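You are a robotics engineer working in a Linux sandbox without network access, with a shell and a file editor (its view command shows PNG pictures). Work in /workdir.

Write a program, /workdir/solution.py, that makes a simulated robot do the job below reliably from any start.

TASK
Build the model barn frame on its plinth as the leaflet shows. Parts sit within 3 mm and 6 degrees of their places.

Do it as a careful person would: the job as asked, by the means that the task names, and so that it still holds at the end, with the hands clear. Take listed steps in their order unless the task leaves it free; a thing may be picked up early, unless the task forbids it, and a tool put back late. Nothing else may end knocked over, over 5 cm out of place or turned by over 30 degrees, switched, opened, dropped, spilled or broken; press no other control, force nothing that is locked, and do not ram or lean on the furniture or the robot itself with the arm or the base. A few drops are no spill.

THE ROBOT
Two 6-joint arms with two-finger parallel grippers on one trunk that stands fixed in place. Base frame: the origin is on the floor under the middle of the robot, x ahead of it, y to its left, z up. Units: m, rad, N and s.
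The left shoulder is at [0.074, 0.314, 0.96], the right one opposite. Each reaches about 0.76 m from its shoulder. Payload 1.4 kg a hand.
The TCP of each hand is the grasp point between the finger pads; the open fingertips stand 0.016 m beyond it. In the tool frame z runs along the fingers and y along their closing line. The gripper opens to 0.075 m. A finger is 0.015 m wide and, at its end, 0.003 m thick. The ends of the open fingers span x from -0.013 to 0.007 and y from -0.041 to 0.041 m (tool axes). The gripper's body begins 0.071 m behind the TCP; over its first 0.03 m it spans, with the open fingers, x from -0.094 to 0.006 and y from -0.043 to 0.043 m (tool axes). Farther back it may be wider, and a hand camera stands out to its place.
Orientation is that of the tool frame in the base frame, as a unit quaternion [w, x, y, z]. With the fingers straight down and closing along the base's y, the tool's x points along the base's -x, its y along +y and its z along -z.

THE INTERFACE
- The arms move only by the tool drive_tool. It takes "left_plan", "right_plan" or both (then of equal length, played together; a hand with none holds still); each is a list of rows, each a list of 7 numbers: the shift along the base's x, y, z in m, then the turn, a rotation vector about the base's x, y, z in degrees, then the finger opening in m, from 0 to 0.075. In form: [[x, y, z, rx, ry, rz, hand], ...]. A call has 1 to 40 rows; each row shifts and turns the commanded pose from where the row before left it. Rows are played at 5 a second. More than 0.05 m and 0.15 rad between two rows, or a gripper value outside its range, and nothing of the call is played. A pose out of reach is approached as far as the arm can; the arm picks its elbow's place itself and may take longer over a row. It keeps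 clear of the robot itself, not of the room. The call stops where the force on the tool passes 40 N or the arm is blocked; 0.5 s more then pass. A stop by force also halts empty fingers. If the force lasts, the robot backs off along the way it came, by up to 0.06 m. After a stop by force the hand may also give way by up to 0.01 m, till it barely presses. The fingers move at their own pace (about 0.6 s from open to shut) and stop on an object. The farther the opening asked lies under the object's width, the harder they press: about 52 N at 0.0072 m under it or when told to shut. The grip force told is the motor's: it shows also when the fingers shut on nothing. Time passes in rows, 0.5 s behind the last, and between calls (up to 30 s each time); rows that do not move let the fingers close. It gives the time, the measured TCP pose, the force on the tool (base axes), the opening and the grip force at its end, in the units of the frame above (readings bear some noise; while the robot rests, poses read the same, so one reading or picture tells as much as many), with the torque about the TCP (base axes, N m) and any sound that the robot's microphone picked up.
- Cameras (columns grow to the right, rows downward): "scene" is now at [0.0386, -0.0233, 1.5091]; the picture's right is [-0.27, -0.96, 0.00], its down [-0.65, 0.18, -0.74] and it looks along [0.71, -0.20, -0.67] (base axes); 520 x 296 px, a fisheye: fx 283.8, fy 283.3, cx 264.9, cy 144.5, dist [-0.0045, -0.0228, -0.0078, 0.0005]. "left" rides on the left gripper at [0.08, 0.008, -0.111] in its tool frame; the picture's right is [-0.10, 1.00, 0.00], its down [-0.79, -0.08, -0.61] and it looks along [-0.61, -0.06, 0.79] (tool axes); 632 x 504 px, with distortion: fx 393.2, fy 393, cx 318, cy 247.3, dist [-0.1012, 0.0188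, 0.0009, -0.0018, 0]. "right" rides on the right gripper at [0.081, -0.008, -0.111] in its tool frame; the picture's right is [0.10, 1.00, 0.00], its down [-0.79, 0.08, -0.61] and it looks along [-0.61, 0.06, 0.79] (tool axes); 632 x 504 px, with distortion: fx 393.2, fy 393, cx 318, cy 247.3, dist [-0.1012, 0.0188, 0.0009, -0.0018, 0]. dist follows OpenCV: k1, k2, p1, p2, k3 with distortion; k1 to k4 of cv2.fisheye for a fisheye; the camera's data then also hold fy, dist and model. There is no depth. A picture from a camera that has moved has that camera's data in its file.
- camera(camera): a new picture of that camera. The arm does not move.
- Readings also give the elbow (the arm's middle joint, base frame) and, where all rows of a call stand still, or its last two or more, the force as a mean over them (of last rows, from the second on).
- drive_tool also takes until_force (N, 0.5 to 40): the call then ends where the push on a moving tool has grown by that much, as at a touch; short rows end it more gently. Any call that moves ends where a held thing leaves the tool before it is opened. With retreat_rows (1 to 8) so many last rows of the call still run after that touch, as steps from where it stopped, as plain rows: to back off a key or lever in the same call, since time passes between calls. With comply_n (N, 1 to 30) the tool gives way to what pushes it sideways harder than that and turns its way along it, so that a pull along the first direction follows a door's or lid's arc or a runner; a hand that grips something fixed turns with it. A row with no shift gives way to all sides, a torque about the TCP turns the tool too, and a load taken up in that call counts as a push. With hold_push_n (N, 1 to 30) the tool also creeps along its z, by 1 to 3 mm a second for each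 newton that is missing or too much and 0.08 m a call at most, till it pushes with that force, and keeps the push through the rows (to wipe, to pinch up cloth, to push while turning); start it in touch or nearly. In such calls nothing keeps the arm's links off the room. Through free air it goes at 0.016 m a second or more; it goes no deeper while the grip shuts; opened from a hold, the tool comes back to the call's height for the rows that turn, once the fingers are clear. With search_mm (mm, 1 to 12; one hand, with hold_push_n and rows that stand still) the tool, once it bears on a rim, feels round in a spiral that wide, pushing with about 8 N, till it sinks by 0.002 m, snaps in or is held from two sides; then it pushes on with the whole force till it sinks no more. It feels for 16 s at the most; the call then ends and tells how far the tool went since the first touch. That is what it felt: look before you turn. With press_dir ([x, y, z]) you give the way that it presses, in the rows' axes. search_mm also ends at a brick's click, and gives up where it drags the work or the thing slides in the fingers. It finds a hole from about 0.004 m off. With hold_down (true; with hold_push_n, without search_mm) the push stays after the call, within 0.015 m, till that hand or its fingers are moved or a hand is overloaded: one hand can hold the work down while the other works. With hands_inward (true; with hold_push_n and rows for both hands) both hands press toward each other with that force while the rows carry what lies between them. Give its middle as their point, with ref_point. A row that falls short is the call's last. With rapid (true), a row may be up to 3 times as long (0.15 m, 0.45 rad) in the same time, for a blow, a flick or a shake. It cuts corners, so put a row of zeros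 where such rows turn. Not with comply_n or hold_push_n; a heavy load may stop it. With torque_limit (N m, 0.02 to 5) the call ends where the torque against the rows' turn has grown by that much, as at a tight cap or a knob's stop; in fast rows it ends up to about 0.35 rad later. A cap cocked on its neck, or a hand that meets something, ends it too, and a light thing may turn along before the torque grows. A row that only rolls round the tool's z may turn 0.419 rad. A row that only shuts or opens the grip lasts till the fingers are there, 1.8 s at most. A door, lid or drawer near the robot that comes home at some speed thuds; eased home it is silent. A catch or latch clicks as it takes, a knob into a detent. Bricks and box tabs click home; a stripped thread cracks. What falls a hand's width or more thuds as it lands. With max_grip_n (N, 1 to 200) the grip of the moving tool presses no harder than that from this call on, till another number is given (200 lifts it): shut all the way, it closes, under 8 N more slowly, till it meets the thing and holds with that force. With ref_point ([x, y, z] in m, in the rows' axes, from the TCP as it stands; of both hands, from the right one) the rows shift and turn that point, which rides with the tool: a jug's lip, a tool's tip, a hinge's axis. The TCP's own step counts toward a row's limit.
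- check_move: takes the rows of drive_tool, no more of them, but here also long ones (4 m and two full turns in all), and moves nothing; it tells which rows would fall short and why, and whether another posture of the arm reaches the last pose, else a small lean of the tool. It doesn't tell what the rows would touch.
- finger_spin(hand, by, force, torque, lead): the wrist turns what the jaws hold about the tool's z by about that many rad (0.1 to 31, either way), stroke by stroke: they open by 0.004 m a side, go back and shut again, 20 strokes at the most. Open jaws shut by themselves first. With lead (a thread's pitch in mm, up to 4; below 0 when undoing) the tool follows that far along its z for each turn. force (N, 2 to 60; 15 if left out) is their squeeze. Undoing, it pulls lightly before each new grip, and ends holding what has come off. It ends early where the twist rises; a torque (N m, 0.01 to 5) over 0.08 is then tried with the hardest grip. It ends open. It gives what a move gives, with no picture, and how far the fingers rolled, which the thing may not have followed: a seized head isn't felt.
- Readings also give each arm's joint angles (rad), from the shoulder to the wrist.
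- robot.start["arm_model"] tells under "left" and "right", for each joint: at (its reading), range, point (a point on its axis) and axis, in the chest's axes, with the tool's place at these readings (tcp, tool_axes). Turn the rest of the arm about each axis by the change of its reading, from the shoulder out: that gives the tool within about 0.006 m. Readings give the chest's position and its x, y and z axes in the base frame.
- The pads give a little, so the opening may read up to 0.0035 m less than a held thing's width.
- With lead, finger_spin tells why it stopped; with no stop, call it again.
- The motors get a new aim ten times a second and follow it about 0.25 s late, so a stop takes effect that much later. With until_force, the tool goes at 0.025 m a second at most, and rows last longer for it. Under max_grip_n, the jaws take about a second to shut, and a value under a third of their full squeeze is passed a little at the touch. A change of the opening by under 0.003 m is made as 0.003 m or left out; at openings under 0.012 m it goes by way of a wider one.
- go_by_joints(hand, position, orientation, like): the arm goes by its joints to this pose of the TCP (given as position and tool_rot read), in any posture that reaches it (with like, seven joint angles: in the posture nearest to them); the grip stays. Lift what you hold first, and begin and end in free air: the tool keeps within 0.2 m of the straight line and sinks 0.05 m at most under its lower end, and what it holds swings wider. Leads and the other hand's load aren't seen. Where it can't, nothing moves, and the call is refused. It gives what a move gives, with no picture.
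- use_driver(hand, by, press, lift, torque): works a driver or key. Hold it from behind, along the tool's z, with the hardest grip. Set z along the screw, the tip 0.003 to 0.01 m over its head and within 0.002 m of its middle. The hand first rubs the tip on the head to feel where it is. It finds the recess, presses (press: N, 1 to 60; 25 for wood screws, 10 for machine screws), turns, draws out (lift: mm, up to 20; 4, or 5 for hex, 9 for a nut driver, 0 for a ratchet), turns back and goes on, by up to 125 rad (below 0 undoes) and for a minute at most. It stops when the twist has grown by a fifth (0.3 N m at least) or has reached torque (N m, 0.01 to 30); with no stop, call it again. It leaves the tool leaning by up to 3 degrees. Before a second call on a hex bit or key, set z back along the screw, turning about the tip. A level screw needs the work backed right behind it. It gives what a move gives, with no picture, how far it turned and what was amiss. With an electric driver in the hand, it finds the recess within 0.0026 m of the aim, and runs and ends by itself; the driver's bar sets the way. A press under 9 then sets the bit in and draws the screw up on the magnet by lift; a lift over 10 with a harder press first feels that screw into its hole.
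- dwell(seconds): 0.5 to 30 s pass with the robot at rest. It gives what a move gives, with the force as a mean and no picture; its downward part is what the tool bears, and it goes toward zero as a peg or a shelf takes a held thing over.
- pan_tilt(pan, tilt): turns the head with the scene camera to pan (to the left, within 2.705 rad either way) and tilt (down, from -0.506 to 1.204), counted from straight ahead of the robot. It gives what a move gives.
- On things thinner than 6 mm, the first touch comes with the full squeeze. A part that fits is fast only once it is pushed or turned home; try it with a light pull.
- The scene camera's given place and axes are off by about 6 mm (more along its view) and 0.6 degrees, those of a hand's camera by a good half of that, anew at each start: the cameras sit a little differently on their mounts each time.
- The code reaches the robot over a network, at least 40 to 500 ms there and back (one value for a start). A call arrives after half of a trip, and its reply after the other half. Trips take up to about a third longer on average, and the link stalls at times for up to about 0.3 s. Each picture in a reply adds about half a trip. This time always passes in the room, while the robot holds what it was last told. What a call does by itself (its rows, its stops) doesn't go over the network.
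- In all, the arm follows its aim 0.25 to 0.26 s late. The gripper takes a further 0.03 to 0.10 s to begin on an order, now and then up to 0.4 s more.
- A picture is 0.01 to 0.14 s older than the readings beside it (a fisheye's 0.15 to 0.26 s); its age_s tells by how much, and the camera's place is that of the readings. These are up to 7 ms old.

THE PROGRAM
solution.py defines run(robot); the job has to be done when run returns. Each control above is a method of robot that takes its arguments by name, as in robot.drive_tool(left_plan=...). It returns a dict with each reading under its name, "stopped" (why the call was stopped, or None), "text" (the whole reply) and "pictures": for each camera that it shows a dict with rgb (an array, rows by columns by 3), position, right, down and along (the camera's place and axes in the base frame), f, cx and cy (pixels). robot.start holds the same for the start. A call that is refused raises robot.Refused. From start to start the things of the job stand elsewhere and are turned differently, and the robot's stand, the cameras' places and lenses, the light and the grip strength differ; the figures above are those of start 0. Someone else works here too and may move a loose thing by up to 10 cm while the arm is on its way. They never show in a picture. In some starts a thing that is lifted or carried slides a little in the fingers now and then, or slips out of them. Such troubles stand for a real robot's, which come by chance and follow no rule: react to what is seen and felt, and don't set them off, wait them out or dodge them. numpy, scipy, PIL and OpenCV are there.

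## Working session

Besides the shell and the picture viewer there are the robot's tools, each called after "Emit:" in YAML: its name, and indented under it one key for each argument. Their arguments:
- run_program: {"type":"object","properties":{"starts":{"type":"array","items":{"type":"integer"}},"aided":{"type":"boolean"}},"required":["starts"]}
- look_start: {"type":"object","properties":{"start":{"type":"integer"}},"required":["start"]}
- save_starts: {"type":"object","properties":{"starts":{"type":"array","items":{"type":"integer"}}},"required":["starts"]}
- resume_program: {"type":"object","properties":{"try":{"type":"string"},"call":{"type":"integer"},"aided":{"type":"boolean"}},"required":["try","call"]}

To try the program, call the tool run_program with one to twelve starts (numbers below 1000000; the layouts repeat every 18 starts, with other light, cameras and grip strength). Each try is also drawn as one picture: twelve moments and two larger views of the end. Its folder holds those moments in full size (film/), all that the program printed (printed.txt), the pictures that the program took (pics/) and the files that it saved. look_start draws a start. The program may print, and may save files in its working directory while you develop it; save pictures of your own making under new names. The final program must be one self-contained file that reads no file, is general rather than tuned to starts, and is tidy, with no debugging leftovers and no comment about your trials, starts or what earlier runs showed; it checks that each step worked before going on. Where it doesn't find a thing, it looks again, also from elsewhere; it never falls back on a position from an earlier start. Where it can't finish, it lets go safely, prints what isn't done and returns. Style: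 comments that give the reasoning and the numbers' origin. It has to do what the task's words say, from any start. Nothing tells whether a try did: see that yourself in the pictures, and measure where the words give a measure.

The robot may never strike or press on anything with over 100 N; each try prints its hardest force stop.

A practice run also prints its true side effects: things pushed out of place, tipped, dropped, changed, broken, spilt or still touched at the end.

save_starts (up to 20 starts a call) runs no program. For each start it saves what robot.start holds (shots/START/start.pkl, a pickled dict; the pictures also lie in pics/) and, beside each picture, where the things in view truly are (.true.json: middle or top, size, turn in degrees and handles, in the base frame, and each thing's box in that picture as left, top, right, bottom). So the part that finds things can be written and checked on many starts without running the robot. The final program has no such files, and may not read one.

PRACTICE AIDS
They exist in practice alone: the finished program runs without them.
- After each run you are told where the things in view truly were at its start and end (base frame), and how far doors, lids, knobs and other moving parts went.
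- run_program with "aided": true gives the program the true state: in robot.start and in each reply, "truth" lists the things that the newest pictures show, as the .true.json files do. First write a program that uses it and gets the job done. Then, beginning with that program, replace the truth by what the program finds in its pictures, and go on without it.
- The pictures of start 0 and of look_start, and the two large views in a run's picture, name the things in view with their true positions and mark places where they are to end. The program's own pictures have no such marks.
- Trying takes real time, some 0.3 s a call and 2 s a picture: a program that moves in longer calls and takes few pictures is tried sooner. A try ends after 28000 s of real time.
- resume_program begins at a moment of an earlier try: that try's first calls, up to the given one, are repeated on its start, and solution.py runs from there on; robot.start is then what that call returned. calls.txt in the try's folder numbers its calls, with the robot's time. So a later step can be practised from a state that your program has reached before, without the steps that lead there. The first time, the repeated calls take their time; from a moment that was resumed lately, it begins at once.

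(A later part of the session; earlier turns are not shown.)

```bash
cd /workdir/prog; cat a_base.py b_shapes.py
```

```text
"""Build the model barn frame: six posts, two wall plates, three trusses, two purlins, the ridge and the lantern.

The fits leave about 2 mm of lead-in, while the arms' readings are off by far more. So the program keeps a model
of every part, matches the models' edges to each picture, and lets one Kalman filter estimate the parts' poses
together with the errors of the arms and cameras. Each part is then picked, hovered over its place until the
picture shows it in line, lowered, and checked.

Poses are 4 x 4 matrices in metres. Shapes are written in millimetres, as measured in the hand cameras' pictures.
"""
import itertools

import cv2
import numpy as np
from scipy.spatial import ConvexHull
from scipy.spatial.transform import Rotation

MM = 1e-3
DEG = np.pi / 180
X, Y, Z = range(3)
RNG = np.random.default_rng(0)
inv = np.linalg.inv
norm = np.linalg.norm


class Setback(Exception):
    """A step did not work; the caller may try it another way."""


# ---------------------------------------------------------------------------------------------------- frames

def frame(axes=np.eye(3), origin=(0, 0, 0)):
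    T = np.eye(4)
    T[:3, :3], T[:3, 3] = axes, origin
    return T


def shift(x=0.0, y=0.0, z=0.0):
    return frame(origin=(x, y, z))


def turn(axis, angle):
    T, c, s = np.eye(4), np.cos(angle), np.sin(angle)
    i, j = (axis + 1) % 3, (axis + 2) % 3
    T[i, i], T[i, j], T[j, i], T[j, j] = c, -s, s, c
    return T


def carry(T, points):
    return np.asarray(points) @ T[:3, :3].T + T[:3, 3]


def rotvec(T):
    return Rotation.from_matrix(T[:3, :3]).as_rotvec()


def nudged(T, step):
    """T moved by step[:3] and turned about its own origin by step[3:], both in its parent's axes."""
    return frame(Rotation.from_rotvec(step[3:]).as_matrix() @ T[:3, :3], T[:3, 3] + step[:3])


def offset(T, goal):
    """The step that nudges T onto goal."""
    return np.r_[goal[:3, 3] - T[:3, 3], rotvec(goal @ inv(T))]


def adjoint(T):
    """Takes a small motion given in the frame T to the same motion about the parent's origin."""
    A = np.zeros((6, 6))
    A[:3, :3] = A[3:, 3:] = T[:3, :3]
    A[:3, 3:] = np.cross(T[:3, 3], T[:3, :3].T).T
    return A


def heading(T):
    return np.arctan2(T[1, 0], T[0, 0])


def unit(v):
    return v / (norm(v, axis=-1, keepdims=True) + 1e-12)


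# ------------------------------------------------------------------------------------------------ kinematics
# Lengths and ranges are those of robot.start["arm_model"], reduced to the six joints that move. The side is +1 for
# the left arm and -1 for the right one.

UPPER_ARM, FOREARM, WRIST_LINK, ELBOW_BEND, SHOULDER_OUT = 0.264, 0.2522, 0.0739, 0.2402, 0.02
WRIST_IN_TOOL = np.array([-0.044, 0, -0.1664])
JOINT_LOW = np.array([-2.583, -1.536, 0.035, -1.536, -1.536, -2.059])
JOINT_HIGH = np.array([2.583, 2.059, 3.054, 1.536, 1.536, 2.059])
JOINT_AXES = (Z, Y, Y, Y, X, Z)
LINKS = (shift(), shift(x=SHOULDER_OUT), shift(z=UPPER_ARM),
         turn(Y, -ELBOW_BEND) @ shift(z=FOREARM) @ turn(Y, ELBOW_BEND), shift(z=WRIST_LINK), shift())
FINGERS_DOWN = turn(Y, np.pi)
# With the hands out to the sides and pointing down, the head sees the whole table.
PARKED = {side: np.array([34 * side, 6, 104, 71, 0, 34 * side]) * DEG for side in (1, -1)}


def shoulder(side):
    return np.array([0.06, 0.3 * side, 0.96])


def joint_frames(side, q):
    frames, T = [], shift(*shoulder(side))
    for link, axis, angle in zip(LINKS, JOINT_AXES, q):
        T = T @ link @ turn(axis, angle)
        frames.append(T)
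    return frames


def tool_at(side, q):
    return joint_frames(side, q)[-1] @ shift(*-WRIST_IN_TOOL)


def joints_for(side, T, zero=0.0):
    """Joint angles for one or many tool poses, and the angle left to the nearest limit (below 0: out of reach).
    The limits hold for the motors, which read zero less than the true joints."""
    R = T[..., :3, :3]
    wx, wy, wz = np.moveaxis(T[..., :3, 3] + R @ WRIST_IN_TOOL - shoulder(side), -1, 0)
    swing = np.arctan2(wy, wx)
    c, s = np.cos(swing)[..., None], np.sin(swing)[..., None]
    out, across = c * R[..., 0, :] + s * R[..., 1, :], c * R[..., 1, :] - s * R[..., 0, :]
    slope = np.arctan2(out[..., 2], R[..., 2, 2]) % (2 * np.pi)
    r, z = np.hypot(wx, wy) - SHOULDER_OUT - WRIST_LINK * np.sin(slope), wz - WRIST_LINK * np.cos(slope)
    cos_elbow = (r * r + z * z - UPPER_ARM ** 2 - FOREARM ** 2) / (2 * UPPER_ARM * FOREARM)
    elbow = np.arccos(np.clip(cos_elbow, -1, 1))
    lift = np.arctan2(r, z) - np.arctan2(FOREARM * np.sin(elbow), UPPER_ARM + FOREARM * np.cos(elbow))
    q = np.stack([swing, lift, elbow + ELBOW_BEND, slope - lift - elbow - ELBOW_BEND,
                  -np.arcsin(np.clip(across[..., 2], -1, 1)), np.arctan2(across[..., 0], across[..., 1])], -1)
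    # A nearly straight elbow counts as a limit too: there a millimetre takes a large turn of the joints.
    motor = q - zero
    straight = 1.5 * (1 - np.maximum(cos_elbow, np.cos(np.maximum(motor[..., 2] - ELBOW_BEND, 0))))
    return q, np.minimum(np.minimum(motor - JOINT_LOW, JOINT_HIGH - motor).min(-1), straight)


# ---------------------------------------------------------------------------------------------------- shapes

ANY, MAT, STONE, BOARD, OAK, PINE, RED, BROWN, HOLE, WHITE, SLATE, FINGER, CASING = range(13)


class Shape:
    """A union of convex solids, each given as (corner points in mm, material), with points along its edges."""

    def __init__(self, solids, spacing=2 * MM):
        self.planes, self.balls, self.materials, points, tangents = [], [], [], [], []
        for corners, material in solids:
            corners = np.asarray(corners, float) * MM
            hull = ConvexHull(corners)
            faces = hull.equations
            self.planes.append(faces[np.unique(np.round(faces * [1e3, 1e3, 1e3, 1e5]) + 0.0, True, axis=0)[1]])
            middle = (corners.min(0) + corners.max(0)) / 2
            self.balls.append([*middle, norm(corners - middle, axis=1).max()])
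            self.materials.append(material)
            for i, neighbours in enumerate(hull.neighbors):
                for j in neighbours:
                    if j > i and faces[i, :3] @ faces[j, :3] < 0.9999:
                        a, b = corners[np.intersect1d(hull.simplices[i], hull.simplices[j])]
                        count = max(1, round(norm(b - a) / spacing))
                        points.append(a + np.outer((np.arange(count) + 0.5) / count, b - a))
                        tangents.append(np.tile(unit(b - a), (count, 1)))
        self.balls, points, tangents = np.array(self.balls), np.vstack(points), np.vstack(tangents)
        # Where two solids join flush there is no edge: a ring of probes round it lies half or all in one material.
        u = unit(np.cross(tangents, [0.3, 0.5, 0.8]))
        v = np.cross(tangents, u)
        ring = np.stack([self.material_at(points + 0.25 * MM * (np.cos(a) * u + np.sin(a) * v))
                         for a in np.arange(16) * np.pi / 8 + 0.1], 1)
        inside = (ring >= 0).sum(1)
        real = (inside % 8 > 0) | ((inside == 8) & ((ring == ring.max(1)[:, None]).sum(1) < 8))
        self.points, self.tangents = points[real], tangents[real]
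        self.low, self.high = points.min(0), points.max(0)
        self.middle = (self.low + self.high) / 2
        self.radius = norm(points - self.middle, axis=1).max()
        self.outline = self.points[np.unique(np.round(self.points / (4 * MM)), True, axis=0)[1]]

    def material_at(self, points):
        found = np.full(len(points), -1)
        for planes, material in zip(self.planes, self.materials):
            found[(points @ planes[:, :3].T + planes[:, 3]).max(1) < 0] = material
        return found

    def distance(self, points, limit):
        """A lower bound of the distance from the nearest of the points (below 0: inside), capped at limit."""
        points = points[((points > self.low - limit) & (points < self.high + limit)).all(1)]
        if len(points):
            apart = norm(np.clip(self.balls[:, :3], points.min(0), points.max(0)) - self.balls[:, :3], axis=1)
            for k in np.nonzero(apart < self.balls[:, 3] + limit)[0]:
                limit = min(limit, (points @ self.planes[k][:, :3].T + self.planes[k][:, 3]).max(1).min())
        return limit


def box(xs, ys, zs):
    return np.array(list(itertools.product(xs, ys, zs)), float)


def block(length, width, bottom, top, x=0, y=0):
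    return box((x - length / 2, x + length / 2), (y - width / 2, y + width / 2), (bottom, top))


def prism(profile, width):
    return np.array([[x, y, z] for x, z in profile for y in (-width / 2, width / 2)], float)


def turned_part(profile, x=0):
    return np.array([[x + r * np.cos(a), r * np.sin(a), z] for r, z in profile for a in np.arange(12) * np.pi / 6])


def quarters(corners, which=range(4)):
    return [carry(turn(Z, k * np.pi / 2), corners) for k in which]


def hole(x, z):
    """A bore is modelled as the dark disc that it shows."""
    return turned_part([(3.4, z - 1), (3.4, z + 0.05)], x), HOLE


SOCKETS = [(x, y) for y in (-48, 48) for x in (-96, 0, 96)]
HOLDERS = [(x, y) for x in (-112, -64) for y in (-55, 0, 55)]
RAILS = (0, 55, 110)


def plinth_shape():
    wall = [[r, s * r, z] for r, z in ((15, 14), (15, 30), (9.1, 30), (7.3, 26.8), (7.3, 14)) for s in (-1, 1)]
    return Shape([(block(240, 140, 0, 14), STONE)]
                 + [(w + [x, y, 0], STONE) for x, y in SOCKETS for w in quarters(wall)]
                 + [(block(66, 14, 14, 21.7, x, y), STONE) for x in (-48, 48) for y in (-48, 48)])


def rack_shape():
    wall = box((9, 13), (-13, 13), (8, 24))
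    return Shape([(block(280, 180, 0, 8), BOARD)]
                 + [(w + [x, y, 0], OAK) for x, y in HOLDERS for w in quarters(wall)]
                 + [(block(4.6, 48, 8, 17, x + s), OAK) for x in RAILS for s in (-10.4, 10.4)])


def tray_shape():
    return Shape([(block(260, 260, 0, 8), BOARD)] + [(box((x - 5, x + 5), (-69, 124), (8, 17)), OAK) for x in (-55, 55)])


def post_shape():
    return Shape([(np.vstack([block(14, 14, 1.5, 96), block(11, 11, 0, 2)]), OAK),
                  (turned_part([(3, 96), (3, 112.5), (1.1, 115)]), PINE)])


def truss_shape():
    half = ([(0, 60), (12, 60), (31.2, 43.5), (32.7, 39.3), (32.7, 26.5), (0, 54.5)],      # upper rafter
            [(32.7, 34), (32.7, 26.5), (49.6, 12), (68, 12), (48, 29.1), (41.8, 34)],      # lower rafter, purlin seat
            [(43.3, 28), (48, 28), (48, 43), (45, 43), (43.3, 40)],                        # the purlin's stop
            [(6.3, 57), (12, 57), (12, 69), (8, 69), (6.3, 66)])                           # cheek of the ridge slot
    return Shape([(block(136, 14, 0, 12), OAK), (block(10, 14, 12, 56), OAK)]
                 + [(solid, OAK) for profile in half for solid in quarters(prism(profile, 14), (0, 2))])


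def beam_solids(width, height, material):
    """A beam 232 mm long with a notch under its middle."""
    beside_notch = prism([(7.5, 4.5), (7.5, 2), (9, 0), (116, 0), (116, 4.5)], width)
    return [(solid, material) for solid in [block(232, width, 4, height)] + quarters(beside_notch, (0, 2))]


def lantern_shape():
    leg = prism([(6.4, 9), (6.4, 2.5), (7.9, 0), (13, 0), (13, 9)], 26)
    louvres = [s for z in (13.6, 17.6, 21.6, 25.6) for s in quarters(block(26.1, 16, z, z + 2), (0, 1))]
    return Shape([(block(26, 26, 9, 33), WHITE), (np.vstack([block(30, 30, 33, 34.6), [0, 0, 49]]), SLATE),
                  (turned_part([(1, 0.5), (2.5, 3), (2.5, 9)]), OAK)]
                 + [(solid, WHITE) for solid in quarters(leg, (1, 3))] + [(solid, HOLE) for solid in louvres])


def finger_shape(sign, with_carriage):
    """The finger on the tool's +y or -y side, shut. Only the FINGER solids are exact enough to match edges."""
    cuts = [box((back, 5.3), (-0.5 + 0.054 * (16.2 - z), outer), (z,))
            for z, back, outer in ((16.2, -4.8, 3), (-10, -30.3, 7.5), (-47, -64.5, 23.1), (-60.5, -94, 25))]
    solids = [(np.vstack(cuts[k:k + 2]), material) for k, material in enumerate((FINGER, FINGER, CASING))]
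    if with_carriage:
        solids.append((box((-50, 5), (-34.7, 25), (-75, -62)), CASING))
    return Shape([(corners * [1, sign, 1], material) for corners, material in solids])


def hand_shape():
    """The gripper's rail and body, the wrist motors and the camera's stalk, with a little to spare."""
    return Shape([(box((-75, -12), (-50, 50), (-80, -60)), CASING), (box((-94, 6), (-43, 43), (-105, -71)), CASING),
                  (box((-80, -8), (-36, 36), (-200, -105)), CASING), (box((-125, -80), (-33, 33), (-200, -135)), CASING),
                  (box((-8, 70), (-14, 14), (-135, -116)), CASING)], spacing=5 * MM)


SHAPES = {"plinth": plinth_shape(), "rack": rack_shape(), "tray": tray_shape(), "post": post_shape(),
          "plate": Shape([(block(224, 14, 0, 10), PINE)] + [hole(x, z) for x in (-96, 0, 96) for z in (10, 0.9)]),
          "truss": truss_shape(), "purlin": Shape(beam_solids(10, 16, RED)),
          "ridge": Shape(beam_solids(12, 22, BROWN) + [hole(0, 22)]), "lantern": lantern_shape(),
          "hand": hand_shape(), "camera": Shape([(block(30, 30, -30, 2), CASING)])}
```

```bash
cd /workdir/prog; cat c_view.py d_world.py
```

```text
# -------------------------------------------------------------------------------------------------- pictures

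def camera_pose(picture):
    axes = np.c_[picture["right"], picture["down"], picture["along"]]
    return frame(Rotation.from_matrix(axes).as_matrix(), picture["position"])


class View:
    """One picture, with its lens and the body that stands for its camera."""

    def __init__(self, picture, camera):
        self.camera, self.rgb = camera, picture["rgb"]
        self.size = np.array(self.rgb.shape[1::-1])
        self.focal, self.centre = np.array([picture["f"], picture["fy"]]), np.array([picture["cx"], picture["cy"]])
        self.dist, self.fisheye = np.array(picture["dist"], float), picture["model"] == "fisheye"
        self.image = cv2.GaussianBlur(self.rgb.astype(np.float32), (0, 0), 0.7)
        self.edge_maps = {}

    def pixels(self, points, pose=None):
        """Where points of the base frame appear."""
        pose = self.camera.pose() if pose is None else pose
        local = (points - pose[:3, 3]) @ pose[:3, :3]
        x, k = local[..., :2] / np.maximum(local[..., 2:], 1e-3), self.dist
        r2 = (x * x).sum(-1, keepdims=True)
        if self.fisheye:
            r = np.sqrt(r2) + 1e-9
            t = np.arctan(r)
            x = x / r * t * np.polyval([k[3], k[2], k[1], k[0], 1], t * t)
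        else:
            a, b, r2 = x[..., :1], x[..., 1:], np.minimum(r2, 2.5)
            x = x * np.polyval([k[4], k[1], k[0], 1], r2) + np.concatenate(
                [2 * k[2] * a * b + k[3] * (r2 + 2 * a * a), k[2] * (r2 + 2 * b * b) + 2 * k[3] * a * b], -1)
        return x * self.focal + self.centre

    def holds(self, uv, border=4):
        return ((uv > border) & (uv < self.size - 1 - border)).all(-1)

    def flow(self, points):
        """Pixels per small motion of the points about the base frame's origin: shape (points, 2, 6)."""
        pose = self.camera.pose()
        uv = self.pixels(points, pose)
        g = np.stack([(self.pixels(points + 1e-5 * axis, pose) - uv) / 1e-5 for axis in np.eye(3)], -1)
        return np.concatenate([g, np.cross(points[:, None], g)], -1)

    def sample(self, image, uv):
        uv = uv.astype(np.float32)
        return cv2.remap(image, uv[..., 0], uv[..., 1], cv2.INTER_LINEAR, borderMode=cv2.BORDER_REPLICATE)

    def edge_map(self, reach):
        """For each of 8 directions, how near an edge of that direction is, fading out over about reach pixels."""
        if not self.edge_maps:
            # Gradients of the logarithm are the same in the arms' shadows as in full light.
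            gx, gy = (cv2.Sobel(np.log(self.image + 12), cv2.CV_32F, *order) / 4 for order in ((1, 0), (0, 1)))
            xx, yy, xy = (cv2.GaussianBlur(v.mean(2), (0, 0), 0.8) for v in (gx * gx, gy * gy, gx * gy))
            angle, power = 0.5 * np.arctan2(2 * xy, xx - yy), np.hypot(xx - yy, 2 * xy)
            grid, step = np.dstack(np.indices(power.shape)[::-1]), np.dstack([np.cos(angle), np.sin(angle)])
            crest = (power >= self.sample(power, grid + step)) & (power >= self.sample(power, grid - step))
            self.edge_maps[0] = [np.float32(crest * power / (power + 0.01)
                                            * np.clip(2 * np.cos(2 * angle - k * np.pi / 4) - 1, 0, 1)) for k in range(8)]
        if reach not in self.edge_maps:
            discs = [cv2.getStructuringElement(cv2.MORPH_ELLIPSE, (2 * round(r * reach) + 1,) * 2) for r in (0.5, 1, 1.5)]
            self.edge_maps[reach] = np.array([cv2.GaussianBlur(sum(cv2.dilate(m, d) for d in discs) / 3, (0, 0), reach / 3)
                                              for m in self.edge_maps[0]])
        return self.edge_maps[reach]


def cast(scene, origin, rays):
    """Depth, index in the scene, material and normal of what unit rays hit. The scene lists (shape, pose)."""
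    depth, owner = np.full(len(rays), 9.0), np.full(len(rays), -1)
    material, normal = np.full(len(rays), ANY), np.zeros((len(rays), 3))

    def toward(ball, directions):
        """The rays that pass through a ball, given relative to the eye."""
        clear = ball[:3] @ ball[:3] - ball[3] ** 2
        return np.nonzero(directions @ ball[:3] > (np.sqrt(clear) if clear > 0 else -9))[0]

    for index, (shape, T) in enumerate(scene):
        near = toward(np.r_[carry(T, shape.middle) - origin, shape.radius + 2 * MM], rays)
        local, eye = rays[near] @ T[:3, :3], (origin - T[:3, 3]) @ T[:3, :3]
        for planes, ball, stuff in zip(shape.planes, shape.balls, shape.materials) if len(near) else ():
            k = toward(ball - np.r_[eye, 0], local)
            if len(k):
                slope = planes[:, :3] @ local[k].T + 1e-12
                t = -(planes[:, :3] @ eye + planes[:, 3])[:, None] / slope
                entries = np.where(slope < 0, t, -9)
                enter, k = entries.max(0), near[k]
                hit = (enter < np.where(slope < 0, 9, t).min(0)) & (enter > 0) & (enter < depth[k])
                k = k[hit]
                depth[k], owner[k], material[k] = enter[hit], index, stuff
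                normal[k] = planes[entries[:, hit].argmax(0), :3] @ T[:3, :3].T
    return depth, owner, material, normal


class Edges:
    """The points on the edges of some bodies that a view should show, and what lies on either side of each."""

    def __init__(self, view, bodies, scenery=()):
        self.view, self.bodies = view, bodies
        scene = [(body.shape, body.pose()) for body in [*bodies, *scenery]]
        eye, own = view.camera.pose(), scene[:len(bodies)]
        owner = np.concatenate([np.full(len(shape.points), k) for k, (shape, _) in enumerate(own)])
        local = np.vstack([shape.points for shape, _ in own])
        points = np.vstack([carry(T, shape.points) for shape, T in own])
        tangents = np.vstack([shape.tangents @ T[:3, :3].T for shape, T in own])
        uv, rays = view.pixels(points, eye), unit(points - eye[:3, 3])
        keep = view.holds(uv) & (rays @ eye[:3, 2] > 0.5) & (np.abs((rays * tangents).sum(1)) < 0.99)
        owner, local, points, tangents, uv, rays = (a[keep] for a in (owner, local, points, tangents, uv, rays))

        # Two rays, half a pixel to either side, tell whether the edge is in sight and whether it makes a contrast.
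        across, half, reach = unit(np.cross(rays, tangents)), 0.5 / view.focal[0], norm(points - eye[:3, 3], axis=1)
        hits = cast(scene, eye[:3, 3], np.vstack([rays + half * across, rays - half * across]))
        depth, seen, material, normal = (a.reshape(2, len(rays), *a.shape[1:]) for a in hits)
        slack = 0.4 * MM + 4 * half * reach
        in_sight = (depth.min(0) > reach - slack) & ((np.abs(depth - reach) < slack) & (seen == owner)).any(0)
        crease = (normal[0] * normal[1]).sum(1) < 0.82
        step = np.abs(depth[0] - depth[1]) > 3 * MM + 2 * slack
        contrast = (material[0] != material[1]) | ((crease | step) & (material[0] != FINGER))
        along = unit(view.pixels(points + 1e-4 * tangents, eye) - uv)
        n = np.c_[along[:, 1], -along[:, 0]]
        n *= np.sign(((view.pixels(points + 1e-4 * across, eye) - uv) * n).sum(1))[:, None]

        # Points closer than 2.5 pixels would only repeat one another.
        keep = np.nonzero(in_sight & contrast & (material != CASING).all(0))[0]
        bearing = np.round(np.arctan2(n[keep, 1], n[keep, 0]) * 8 / np.pi).astype(int) % 8
        first = np.unique(np.floor(uv[keep] / 2.5) @ [4, 4000] + bearing // 2, return_index=True)[1]
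        keep, self.bearing = keep[first], bearing[first]
        self.owner, self.local, self.normal, self.materials = owner[keep], local[keep], n[keep], material[:, keep]
        self.sharp = (crease | (material[0] != material[1]))[keep]

    def points(self):
        poses = np.array([body.pose() for body in self.bodies])[self.owner]
        return np.einsum("nij,nj->ni", poses[:, :3, :3], self.local) + poses[:, :3, 3]

    def measure(self, spread):
        """How far along its normal each point's edge lies in the picture, and how credible that edge is."""
        uv, n = self.view.pixels(self.points()), self.normal
        steps = np.arange(-5, 5.01, 0.5)
        line = uv[:, None] + steps[:, None] * n[:, None]
        profile = sum(self.view.sample(self.view.image, line + side * n[:, None, ::-1] * [1, -1])
                      for side in (-1.2, 0, 1.2)) / 3
        ahead, behind = profile[:, 4:], profile[:, :-4]
        slope = norm(ahead - behind, axis=2)
        before, at, after = slope[:, :-2], slope[:, 1:-1], slope[:, 2:]
        peak = (at > before) & (at >= after)
        t = steps[3:-3] + peak * 0.25 * (before - after) / np.minimum(before - 2 * at + after, -1e-6)
        power = (((ahead - behind) / ((ahead + behind) / 2 + 12)) ** 2).mean(2)[:, 1:-1]
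        weight = peak * power / (power + 0.01) * np.exp(-0.5 * (t / spread) ** 2)
        best = np.arange(len(t)), weight.argmax(1)
        return t[best], weight[best]

    def search(self, chosen, flow, covariance):
        """The small motion, drawn from the covariance, that lays the chosen points best onto the picture's edges."""
        view, uv, bearing = self.view, self.view.pixels(self.points()[chosen]), self.bearing[chosen]
        values, vectors = np.linalg.eigh(covariance)
        root = vectors * np.sqrt(np.maximum(values, 0))
        lever = (flow @ root).reshape(-1, 6)

        def score(z, reach):
            u, v = np.round(uv + (z @ lever.T).reshape(len(z), -1, 2)).clip(0, view.size - 1).astype(int).T
            return view.edge_map(reach)[bearing[:, None], v, u].mean(0) - 0.002 * (z * z).sum(1)

        values, vectors = np.linalg.eigh(lever.T @ lever / len(uv))
        gain = np.sqrt(np.maximum(values, 1e-9))
        z = RNG.normal(size=(int(np.clip(4 * np.prod(1 + gain / 3), 200, 6000)), 6))
        z[0] = 0
        z = z[np.argsort(-score(z, 5))[:30]]
        for reach, pixels in ((5, 3), (5, 2), (2, 1.5), (2, 1), (2, 0.6), (2, 0.4)):
            trials = z[:, None] + (RNG.normal(size=(len(z), 24, 6)) * np.minimum(pixels / gain, 0.6)) @ vectors.T
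            trials[:, 0] = z
            scores = score(trials.reshape(-1, 6), reach).reshape(len(z), -1)
            z = trials[np.arange(len(z)), scores.argmax(1)]
        return root @ z[scores.max(1).argmax()], scores.max()


# ------------------------------------------------------------------------------------------------- estimation

def spread(mm, degrees):
    """Standard deviations of a pose: along three axes, then about them."""
    return np.r_[np.broadcast_to(mm, 3) * MM, np.broadcast_to(degrees, 3) * DEG]


class Body:
    """A thing whose pose is kept relative to its parent, so that it follows when the parent is found elsewhere."""

    def __init__(self, world, kind, parent, T, sigma, shape=None):
        self.world, self.kind, self.shape = world, kind, shape or SHAPES.get(kind)
        self.states = world.add(self, len(sigma))
        self.attach(parent, T, sigma)

    def attach(self, parent, T, sigma, pivot=None):
        """Forget the pose and start afresh. The turns in sigma are about the pivot, a point of the parent."""
        self.parent, self.T, P = parent, T, self.world.P
        P[self.states], P[:, self.states] = 0, 0
        self.loosen(sigma, pivot)

    def loosen(self, sigma, pivot=None):
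        root = np.diag(sigma) if pivot is None else adjoint(shift(*(pivot - self.T[:3, 3]))) * sigma
        self.world.P[self.states, self.states] += root @ root.T

    def pose(self):
        return self.T if self.parent is None else self.parent.pose() @ self.T

    def within(self, other):
        return self is other or (self.parent is not None and self.parent.within(other))

    def lever(self):
        """The body's small motion about the base frame's origin, per state of the filter."""
        if self.parent is None:
            S, above = np.zeros((6, len(self.world.P))), np.eye(4)
        else:
            S, above = self.parent.lever(), self.parent.pose()
        S[:, self.states] = adjoint(above @ shift(*self.T[:3, 3]))
        return S

    def correct(self, step):
        self.T = nudged(self.T, step)


class World:
    """All bodies, and the covariance of their errors."""

    def __init__(self):
        self.bodies, self.P = [], np.zeros((0, 0))

    def add(self, body, count):
        self.bodies.append(body)
        self.P = np.pad(self.P, (0, count))
        return slice(len(self.P) - count, len(self.P))

    def correct(self, step):
        for body in self.bodies:
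            if step[body.states].any():
                body.correct(step[body.states])

    def observe(self, view, bodies, scenery):
        """Fit the bodies to a picture. Returns, per body, the number of its edge points and the share found."""
        moved, none = np.zeros(len(self.P)), np.zeros((len(self.P),) * 2)
        edges = Edges(view, bodies, scenery)

        def move_to(step):
            self.correct(step - moved)
            moved[:] = step

        def narrowed(P, information):
            P = np.linalg.solve(np.eye(len(P)) + P @ information, P)
            return (P + P.T) / 2

        # First a wide search for each family of bodies that may lie more than a pixel off, the largest first:
        # what it tells about the camera narrows the search for the next.
        rough = self.P
        families = [(body, np.array([b.within(body) for b in bodies])) for body in self.bodies if body.kind != "table"]
        for body, members in sorted(families, key=lambda family: -family[1][edges.owner].sum()):
            chosen = RNG.permutation(np.nonzero(members[edges.owner])[0])[:300]
            if len(chosen) < 25:
                continue
            S, flow = body.lever() - view.camera.lever(), view.flow(edges.points()[chosen])
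            rows = np.einsum("ni,nij->nj", edges.normal[chosen], flow)
            H = rows.T @ rows / len(rows)
            if np.trace(H @ S @ rough @ S.T) > 1.2 ** 2:
                motion, score = edges.search(chosen, flow, S @ rough @ S.T)
                if score > 0.3:
                    rough = narrowed(rough, 8 * S.T @ H @ S)
                    move_to(moved + rough @ (8 * S.T @ H @ motion))
                    if motion @ H @ motion > 3 ** 2:
                        edges = Edges(view, bodies, scenery)

        # Then an iterated Kalman update on all edge points, each good to about a pixel, with outliers damped.
        information = none
        for width in (2, 1.4, 1, 0.8) if len(edges.owner) else ():
            if width == 1.4:
                edges = Edges(view, bodies, scenery)
            found, weight = edges.measure(width)
            rows = np.einsum("ni,nij->nj", edges.normal, view.flow(edges.points()))
            J, eye = np.zeros((len(rows), len(moved))), view.camera.lever()
            for k in np.unique(edges.owner):
                J[edges.owner == k] = rows[edges.owner == k] @ (bodies[k].lever() - eye)
            found, step = found + J @ moved, moved
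            for _ in range(3):
                trust = weight / (1 + (1.5 * (found - J @ step) / width) ** 2)
                information = J.T @ (J * trust[:, None])
                step = narrowed(self.P, information) @ (J.T @ (trust * found))
            move_to(step)
        self.P = narrowed(self.P, information)
        self.edges = edges
        weight = edges.measure(0.8)[1]
        return {bodies[k]: ((edges.owner == k).sum(), weight[edges.owner == k].mean()) for k in np.unique(edges.owner)}
```

```bash
cd /workdir/prog; cat e_arm.py f_plan.py
```

```text
# ------------------------------------------------------------------------------------------------------- arms

class Arm(Body):
    """An arm as a body: its pose is the true tool's, its states are the errors of its joint readings."""

    # Zero errors grow toward the wrist (the hand is 2 to 6 degrees off), each gear has some play, and a rest of
    # about 2 mrad changes from place to place.
    ZERO = np.array([0.5, 0.5, 0.6, 2.5, 1.3, 2.5]) * DEG
    PLAY = np.array([0.3, 0.1, 0.1, 0.1, 0.15, 0.15]) * DEG
    REST = 0.002
    SAG = np.full(6, 0.6) * DEG
    # Friction keeps a sliding joint this far behind its aim; at the shoulder it grows with the load. Small steps stick
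    # and slip, but a steady ramp repeats this lag to about 2 mrad.
    LAG = np.array([6, 23, 14, 12, 12, 9]) * 1e-3

    def __init__(self, world, robot, name):
        self.robot, self.name, self.side = robot, name, 1 if name == "left" else -1
        self.errors, self.motor, self.sense, self.held = np.zeros(24), None, np.zeros(6), None
        mount = Body(world, "mount", None, np.eye(4), spread(0, 0))
        mount.loosen(spread(15, (0.25, 1, 0)), shoulder(self.side))
        super().__init__(world, "hand", mount, np.eye(4), np.r_[np.full(6, self.REST), self.ZERO, self.PLAY, self.SAG])
        self.fingers = [Body(world, "finger", self, np.eye(4), spread((0, 0.15, 0), 0), finger_shape(s, s == self.side))
                        for s in (1, -1)]
        self.opening, self.parked = 0.075, False
        # The trim is learned from every move: an offset of the commanded pose, and each joint's extra lag either way.
        self.trim, self.doubt = np.zeros(18), np.eye(18) * 0.004 ** 2
        self.anchor(robot.start)
        bracket = inv(self.told_pose(robot.start)) @ camera_pose(robot.start["pictures"][name])
        self.camera = Body(world, "camera", self, bracket, spread(3.5, 0.4))
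        # The errors make up for one another so far that the fingertips lie within some millimetres of their readings.
        H = (adjoint(shift(*-self.T[:3, 3])) @ self.lever())[:3]
        world.P = world.P - world.P @ H.T @ inv(H @ world.P @ H.T + np.eye(3) * (4 * MM) ** 2) @ H @ world.P

    def told_pose(self, reply):
        w, x, y, z = reply[self.name + "_tool_rot"]
        return frame(Rotation.from_quat([x, y, z, w]).as_matrix(), reply[self.name + "_position"])

    def motors(self, reply):
        a, s = reply[self.name + "_joint angles"], -self.side
        return np.array([s * a[0], a[1], a[3], a[4], s * (a[5] - np.pi / 2), s * a[6]])

    def read(self, reply):
        motor = self.motors(reply)
        if self.motor is not None and (motor != self.motor).any():
            kept, rest = 0.85 * np.exp(-norm(motor - self.motor) / 0.5), slice(self.states.start, self.states.start + 6)
            self.errors[:6] *= kept
            self.world.P[rest] *= kept
            self.world.P[:, rest] *= kept
            self.world.P[rest, rest] += (1 - kept ** 2) * self.REST ** 2 * np.eye(6)
        self.motor, self.width = motor, reply[self.name + "_grip_width"]
        for finger, sign in zip(self.fingers, (1, -1)):
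            finger.attach(self, shift(y=sign * self.width / 2), spread((0, 0.15, 0), 0))
        self.correct(0)

    def terms(self, q, sense):
        """The joints' errors per state, in a posture and with each gear's play taken up in the given sense."""
        frames = joint_frames(self.side, q)
        weight_at = carry(frames[-1], [0.01, 0, 0.06])
        load = [np.cross(weight_at - T[:3, 3], [0, 0, -1]) @ T[:3, axis] / arm
                for T, axis, arm in zip(frames, JOINT_AXES, (1, 0.4, 0.25, 0.1, 0.05, 0.01))]
        return np.hstack([np.eye(6), np.eye(6), np.diag(sense), np.diag(load)])

    def correct(self, step):
        self.errors = self.errors + step
        self.q = self.motor + self.terms(self.motor, self.sense) @ self.errors
        self.T = tool_at(self.side, self.q)

    def axes(self, q):
        """The tool's small motion about the base frame's origin, per turn of each joint."""
        return np.array([adjoint(T)[:, 3 + axis] for T, axis in zip(joint_frames(self.side, q), JOINT_AXES)]).T

    def lever(self):
        S = self.parent.lever()
        S[:, self.states] = adjoint(self.parent.T) @ self.axes(self.q) @ self.terms(self.motor, self.sense)
        return S



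    def solids(self, T, width, load=None):
        """The shapes of the hand with its tool at T, and of a load given as (shape, pose in the tool's frame)."""
        pieces = [(finger.shape, shift(y=sign * width / 2)) for finger, sign in zip(self.fingers, (1, -1))]
        pieces += [(self.shape, np.eye(4)), (self.camera.shape, self.camera.T)] + ([load] if load else [])
        return [(shape, T @ place) for shape, place in pieces]

    def tool(self, q):
        return self.parent.T @ tool_at(self.side, q)

    def solve(self, T):
        return joints_for(self.side, inv(self.parent.T) @ T, self.errors[6:12] + self.errors[18:] * [0, 1, 1, 0, 0, 0])

    def joints(self, T):
        q, margin = self.solve(T)
        if margin < 0.01:
            raise Setback("the pose is out of reach")
        return q

    def anchor(self, reply):
        """At the start and after a stop, the robot counts its rows from where the arm is."""
        self.read(reply)
        self.aim, self.way, self.trim[:6] = self.motor, np.zeros(6), 0
        self.doubt[:6, :6] += np.diag(spread(4, 0.5)) ** 2

    def send(self, aims, rest=2, **options):
        """Play one row for each of the joints' aims, and some rows of rest."""
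        poses = [tool_at(self.side, q) for q in [self.aim, *aims]]
        steps = [offset(a, b) for a, b in zip(poses, poses[1:])] + [np.zeros(6)] * rest
        rows = [[*map(float, np.r_[step[:3], step[3:] / DEG]), float(self.opening)] for step in steps]
        for first in range(0, len(rows), 40):
            reply = self.robot.drive_tool(**{self.name + "_plan": rows[first:first + 40]}, **options)
            if reply["stopped"] or any("reach" in key for key in reply):
                self.anchor(reply)
                raise Setback(f"the {self.name} arm stopped: {reply['stopped'] or 'out of reach'}")
        self.aim = [self.aim, *aims][-1]
        self.sense = np.tanh((self.aim - self.motors(reply)) / 0.005)
        self.read(reply)

    def trim_terms(self, q):
        return np.hstack([inv(adjoint(shift(*-tool_at(self.side, q)[:3, 3])) @ self.axes(q)),
                          np.diag(self.way < 0), np.diag(self.way > 0)])

    def learn(self, miss, slid, noise):
        """Update the trim by what the sliding joints missed. The tool's height scatters by 2 mm from call to call."""
        H = self.trim_terms(self.q)[slid]
        self.doubt += np.diag(np.r_[spread(0.5, 0.03), np.full(12, 0.001)]) ** 2
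        scatter = np.outer(H[:, Z], H[:, Z]) * 0.002 ** 2 + np.eye(len(H)) * noise ** 2
        gain = self.doubt @ H.T @ inv(H @ self.doubt @ H.T + scatter)
        self.trim += gain @ miss[slid]
        self.doubt -= gain @ H @ self.doubt

    def move(self, path, rate, free=True):
        """Take the true arm through the postures in path, no joint faster than rate (rad a row). Only moves that end
        in free air teach the trim."""
        def aim_for(posture):
            terms = self.terms(posture, self.way)
            lag = self.LAG * self.way * [1, 0.15 + 0.85 * abs(terms[1, 19]), 1, 1, 1, 1]
            return posture - terms @ self.errors + lag + self.trim_terms(posture) @ self.trim

        aims, q = [self.aim], self.q
        for goal in path:
            # A joint that reverses has its friction taken up first, so that all joints set off together.
            way = np.where(np.abs(goal - q) > 0.004, np.sign(goal - q), self.way)
            if (way != self.way).any():
                self.way = way
                aims.append(aim_for(q))
            start, end = aims[-1], aim_for(goal)
            step = offset(tool_at(self.side, start), tool_at(self.side, end))
            count = int(max(np.abs(end - start).max() / rate, norm(step[:3]) / 0.03, np.abs(end - start).sum() / 0.14)) + 1
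            aims += list(np.linspace(start, end, count + 1)[1:])
            slid, q = np.abs(goal - q) > 0.015, goal
        self.send(aims[1:])
        if free and slid.any():
            self.learn(q - self.q, slid, 0.001 if rate < 0.012 else 0.004)

    def line(self, goal, rate=0.015, free=True):
        """Move the tool straight to goal, in pieces of 20 mm, over which the joints' arcs are straight enough."""
        start = self.pose()
        step = offset(start, goal)
        count = int(norm(step[:3]) / 0.02) + 1
        self.move([self.joints(nudged(start, step * (k + 1) / count)) for k in range(count)], rate, free)

    def run_up(self, goal):
        """The posture from which to creep to goal: every joint gets 20 mrad of steady sliding at least, and in the
        sense in which it will go on when the tool is lowered further."""
        q = self.joints(goal)
        down = q - self.joints(shift(z=0.012) @ goal)
        return q - np.where(np.abs(down) > 0.003, np.sign(down), self.side) * np.maximum(np.abs(down), 0.02)

    def creep(self, goal):
        """Reach goal to about half a millimetre, from 12 mm above."""
        start, end = self.run_up(goal), self.joints(goal)
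        if np.abs(start - self.q).max() > 0.008:
            self.move([start], 0.03)
        self.move([end], min(np.abs(end - start).max() / 5.5, 0.01))

    def grip(self, opening, force=40):
        self.opening = opening
        self.send([], rest=5, max_grip_n=force)

    def haul(self, goal):
        """Drag what the hand grips to goal. Under some 10 N the soft joints trail by centimetres, so their aims are
        pushed on until they follow. The strain is taken off again at the end, or the hand would leap when it opens."""
        start, push = self.pose(), np.zeros(6)
        step = offset(start, goal)
        count = int(norm(step[:3]) / 0.015 + norm(step[3:]) / 0.12) + 1
        for k in range(1, count + 12):
            wanted = nudged(start, step * min(k / count, 1))
            left = offset(self.pose(), goal)
            if norm(left[:2]) < 4 * MM and abs(left[5]) < 2 * DEG:
                break
            aim = self.joints(wanted) - self.q + self.motor + push
            self.send(np.linspace(self.aim, aim, 5)[1:], rest=0)
            push = np.clip(push + 0.6 * np.clip(self.joints(wanted) - self.q, -0.08, 0.08), -0.4, 0.4)
        self.send(np.linspace(self.aim, self.motor, 12)[1:])
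        self.way = np.zeros(6)
# ---------------------------------------------------------------------------------------------- grips and paths

def clearance(movers, obstacles, limit):
    """The least distance between two lists of (shape, pose), capped at limit."""
    for b, Tb in obstacles:
        centre = carry(Tb, b.middle)
        for a, Ta in movers:
            if norm(carry(Ta, a.middle) - centre) < a.radius + b.radius + limit:
                T = inv(Tb) @ Ta
                limit = a.distance(carry(inv(T), b.outline), b.distance(carry(T, a.outline), limit))
                if limit < 0:
                    return limit
    return limit


class Grip:
    """A way to hold a part: the tool's pose in the part's frame and the width between the fingers (mm). The point
    is where the fingers' ends pinch, or with by_tip where their lowest corner comes."""

    PINCH = np.array([0, 0, 10]) * MM

    def __init__(self, point, quarter, pitch, width, by_tip=False, cost=0.0):
        self.width, self.opening, self.cost = width * MM, (width + 16) * MM, cost
        lean = turn(Z, quarter * np.pi / 2) @ turn(Y, -pitch * DEG) @ FINGERS_DOWN @ shift(*-self.PINCH)
        lowest = carry(lean, box((-5, 5), (0,), (16.2,)) * MM)[:, 2].min()
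        self.T = shift(*np.array(point) * MM) @ shift(z=-lowest * by_tip) @ lean


# Posts are held near the top, a truss by its cheeks, which shows the camera its face, and the lantern by its eaves.
# Beams are held 30 mm past the middle: clear of the middle truss, and with their own middle in view. Pitches beyond
# 60 degrees are for parts that lie on their side.
PITCHES, ALL_PITCHES = range(-40, 51, 10), range(-120, 121, 10)
GRIPS = {"post": [Grip((0, 0, 80), 0, p, 14) for p in ALL_PITCHES],
         "plate": [Grip((x, 0, 2.6), 0, p, 14, True, x < 0) for x in (30, -35) for p in PITCHES],
         "truss": [Grip((0, 0, 61), 1, p, 24, True) for p in PITCHES],
         "purlin": [Grip((x, 0, 4), 0, p, 10, True, x < 0) for x in (30, -35) for p in PITCHES],
         "ridge": [Grip((x, 0, 8), 0, p, 12, True, x < 0) for x in (30, -35) for p in PITCHES],
         "lantern": [Grip((0, 0, 33), k, p, 30) for k in (0, 1) for p in ALL_PITCHES],
         "plinth": [Grip((0, y, z), k, p, 30, True) for y in (-48, 48) for k, z in ((0, 17), (1, 24.5)) for p in PITCHES]}


def twins(kind):
    """The turns that leave a part looking the same."""
    return np.array([turn(Z, k * np.pi / 2) for k in (range(4) if kind == "post" else (0, 2))])


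def route(arm, goal, obstacles, load):
    """Postures that lead to goal, 20 mm clear of everything except close to the ends. The path is straight in the
    joints, between rungs above either end: straight up while the arm reaches, then by the shoulder alone."""
    ends = np.array([arm.tool(q)[:3, 3] for q in (arm.q, goal)])
    width = max(arm.width, arm.opening)

    def free(a, b):
        length = norm(arm.tool(a)[:3, 3] - arm.tool(b)[:3, 3]) + 0.15 * np.abs(a - b)[3:].sum()
        for q in np.linspace(a, b, int(length / 0.015) + 2)[1:]:
            T = arm.tool(q)
            need = min(0.02, 0.001 + 0.2 * norm(ends - T[:3, 3], axis=1).min())
            if clearance(arm.solids(T, width, load), obstacles, need) < need:
                return False
        return True

    def ladder(q):
        rungs = [q]
        for _ in range(6):
            higher, margin = arm.solve(shift(z=0.035) @ arm.tool(rungs[-1]))
            higher = higher if margin > 0.05 else rungs[-1] - 0.07 * np.eye(6)[1]
            if not free(rungs[-1], higher):
                break
            rungs.append(higher)
        return rungs

    up, down = ladder(arm.q), ladder(goal)
    for i, j in sorted(np.ndindex(len(up), len(down)), key=lambda pair: sum(pair) + 0.1 * abs(pair[0] - pair[1])):
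        if free(up[i], down[j]):
            return up[1:i + 1] + down[j::-1]
    raise Setback("there is no free path")
```

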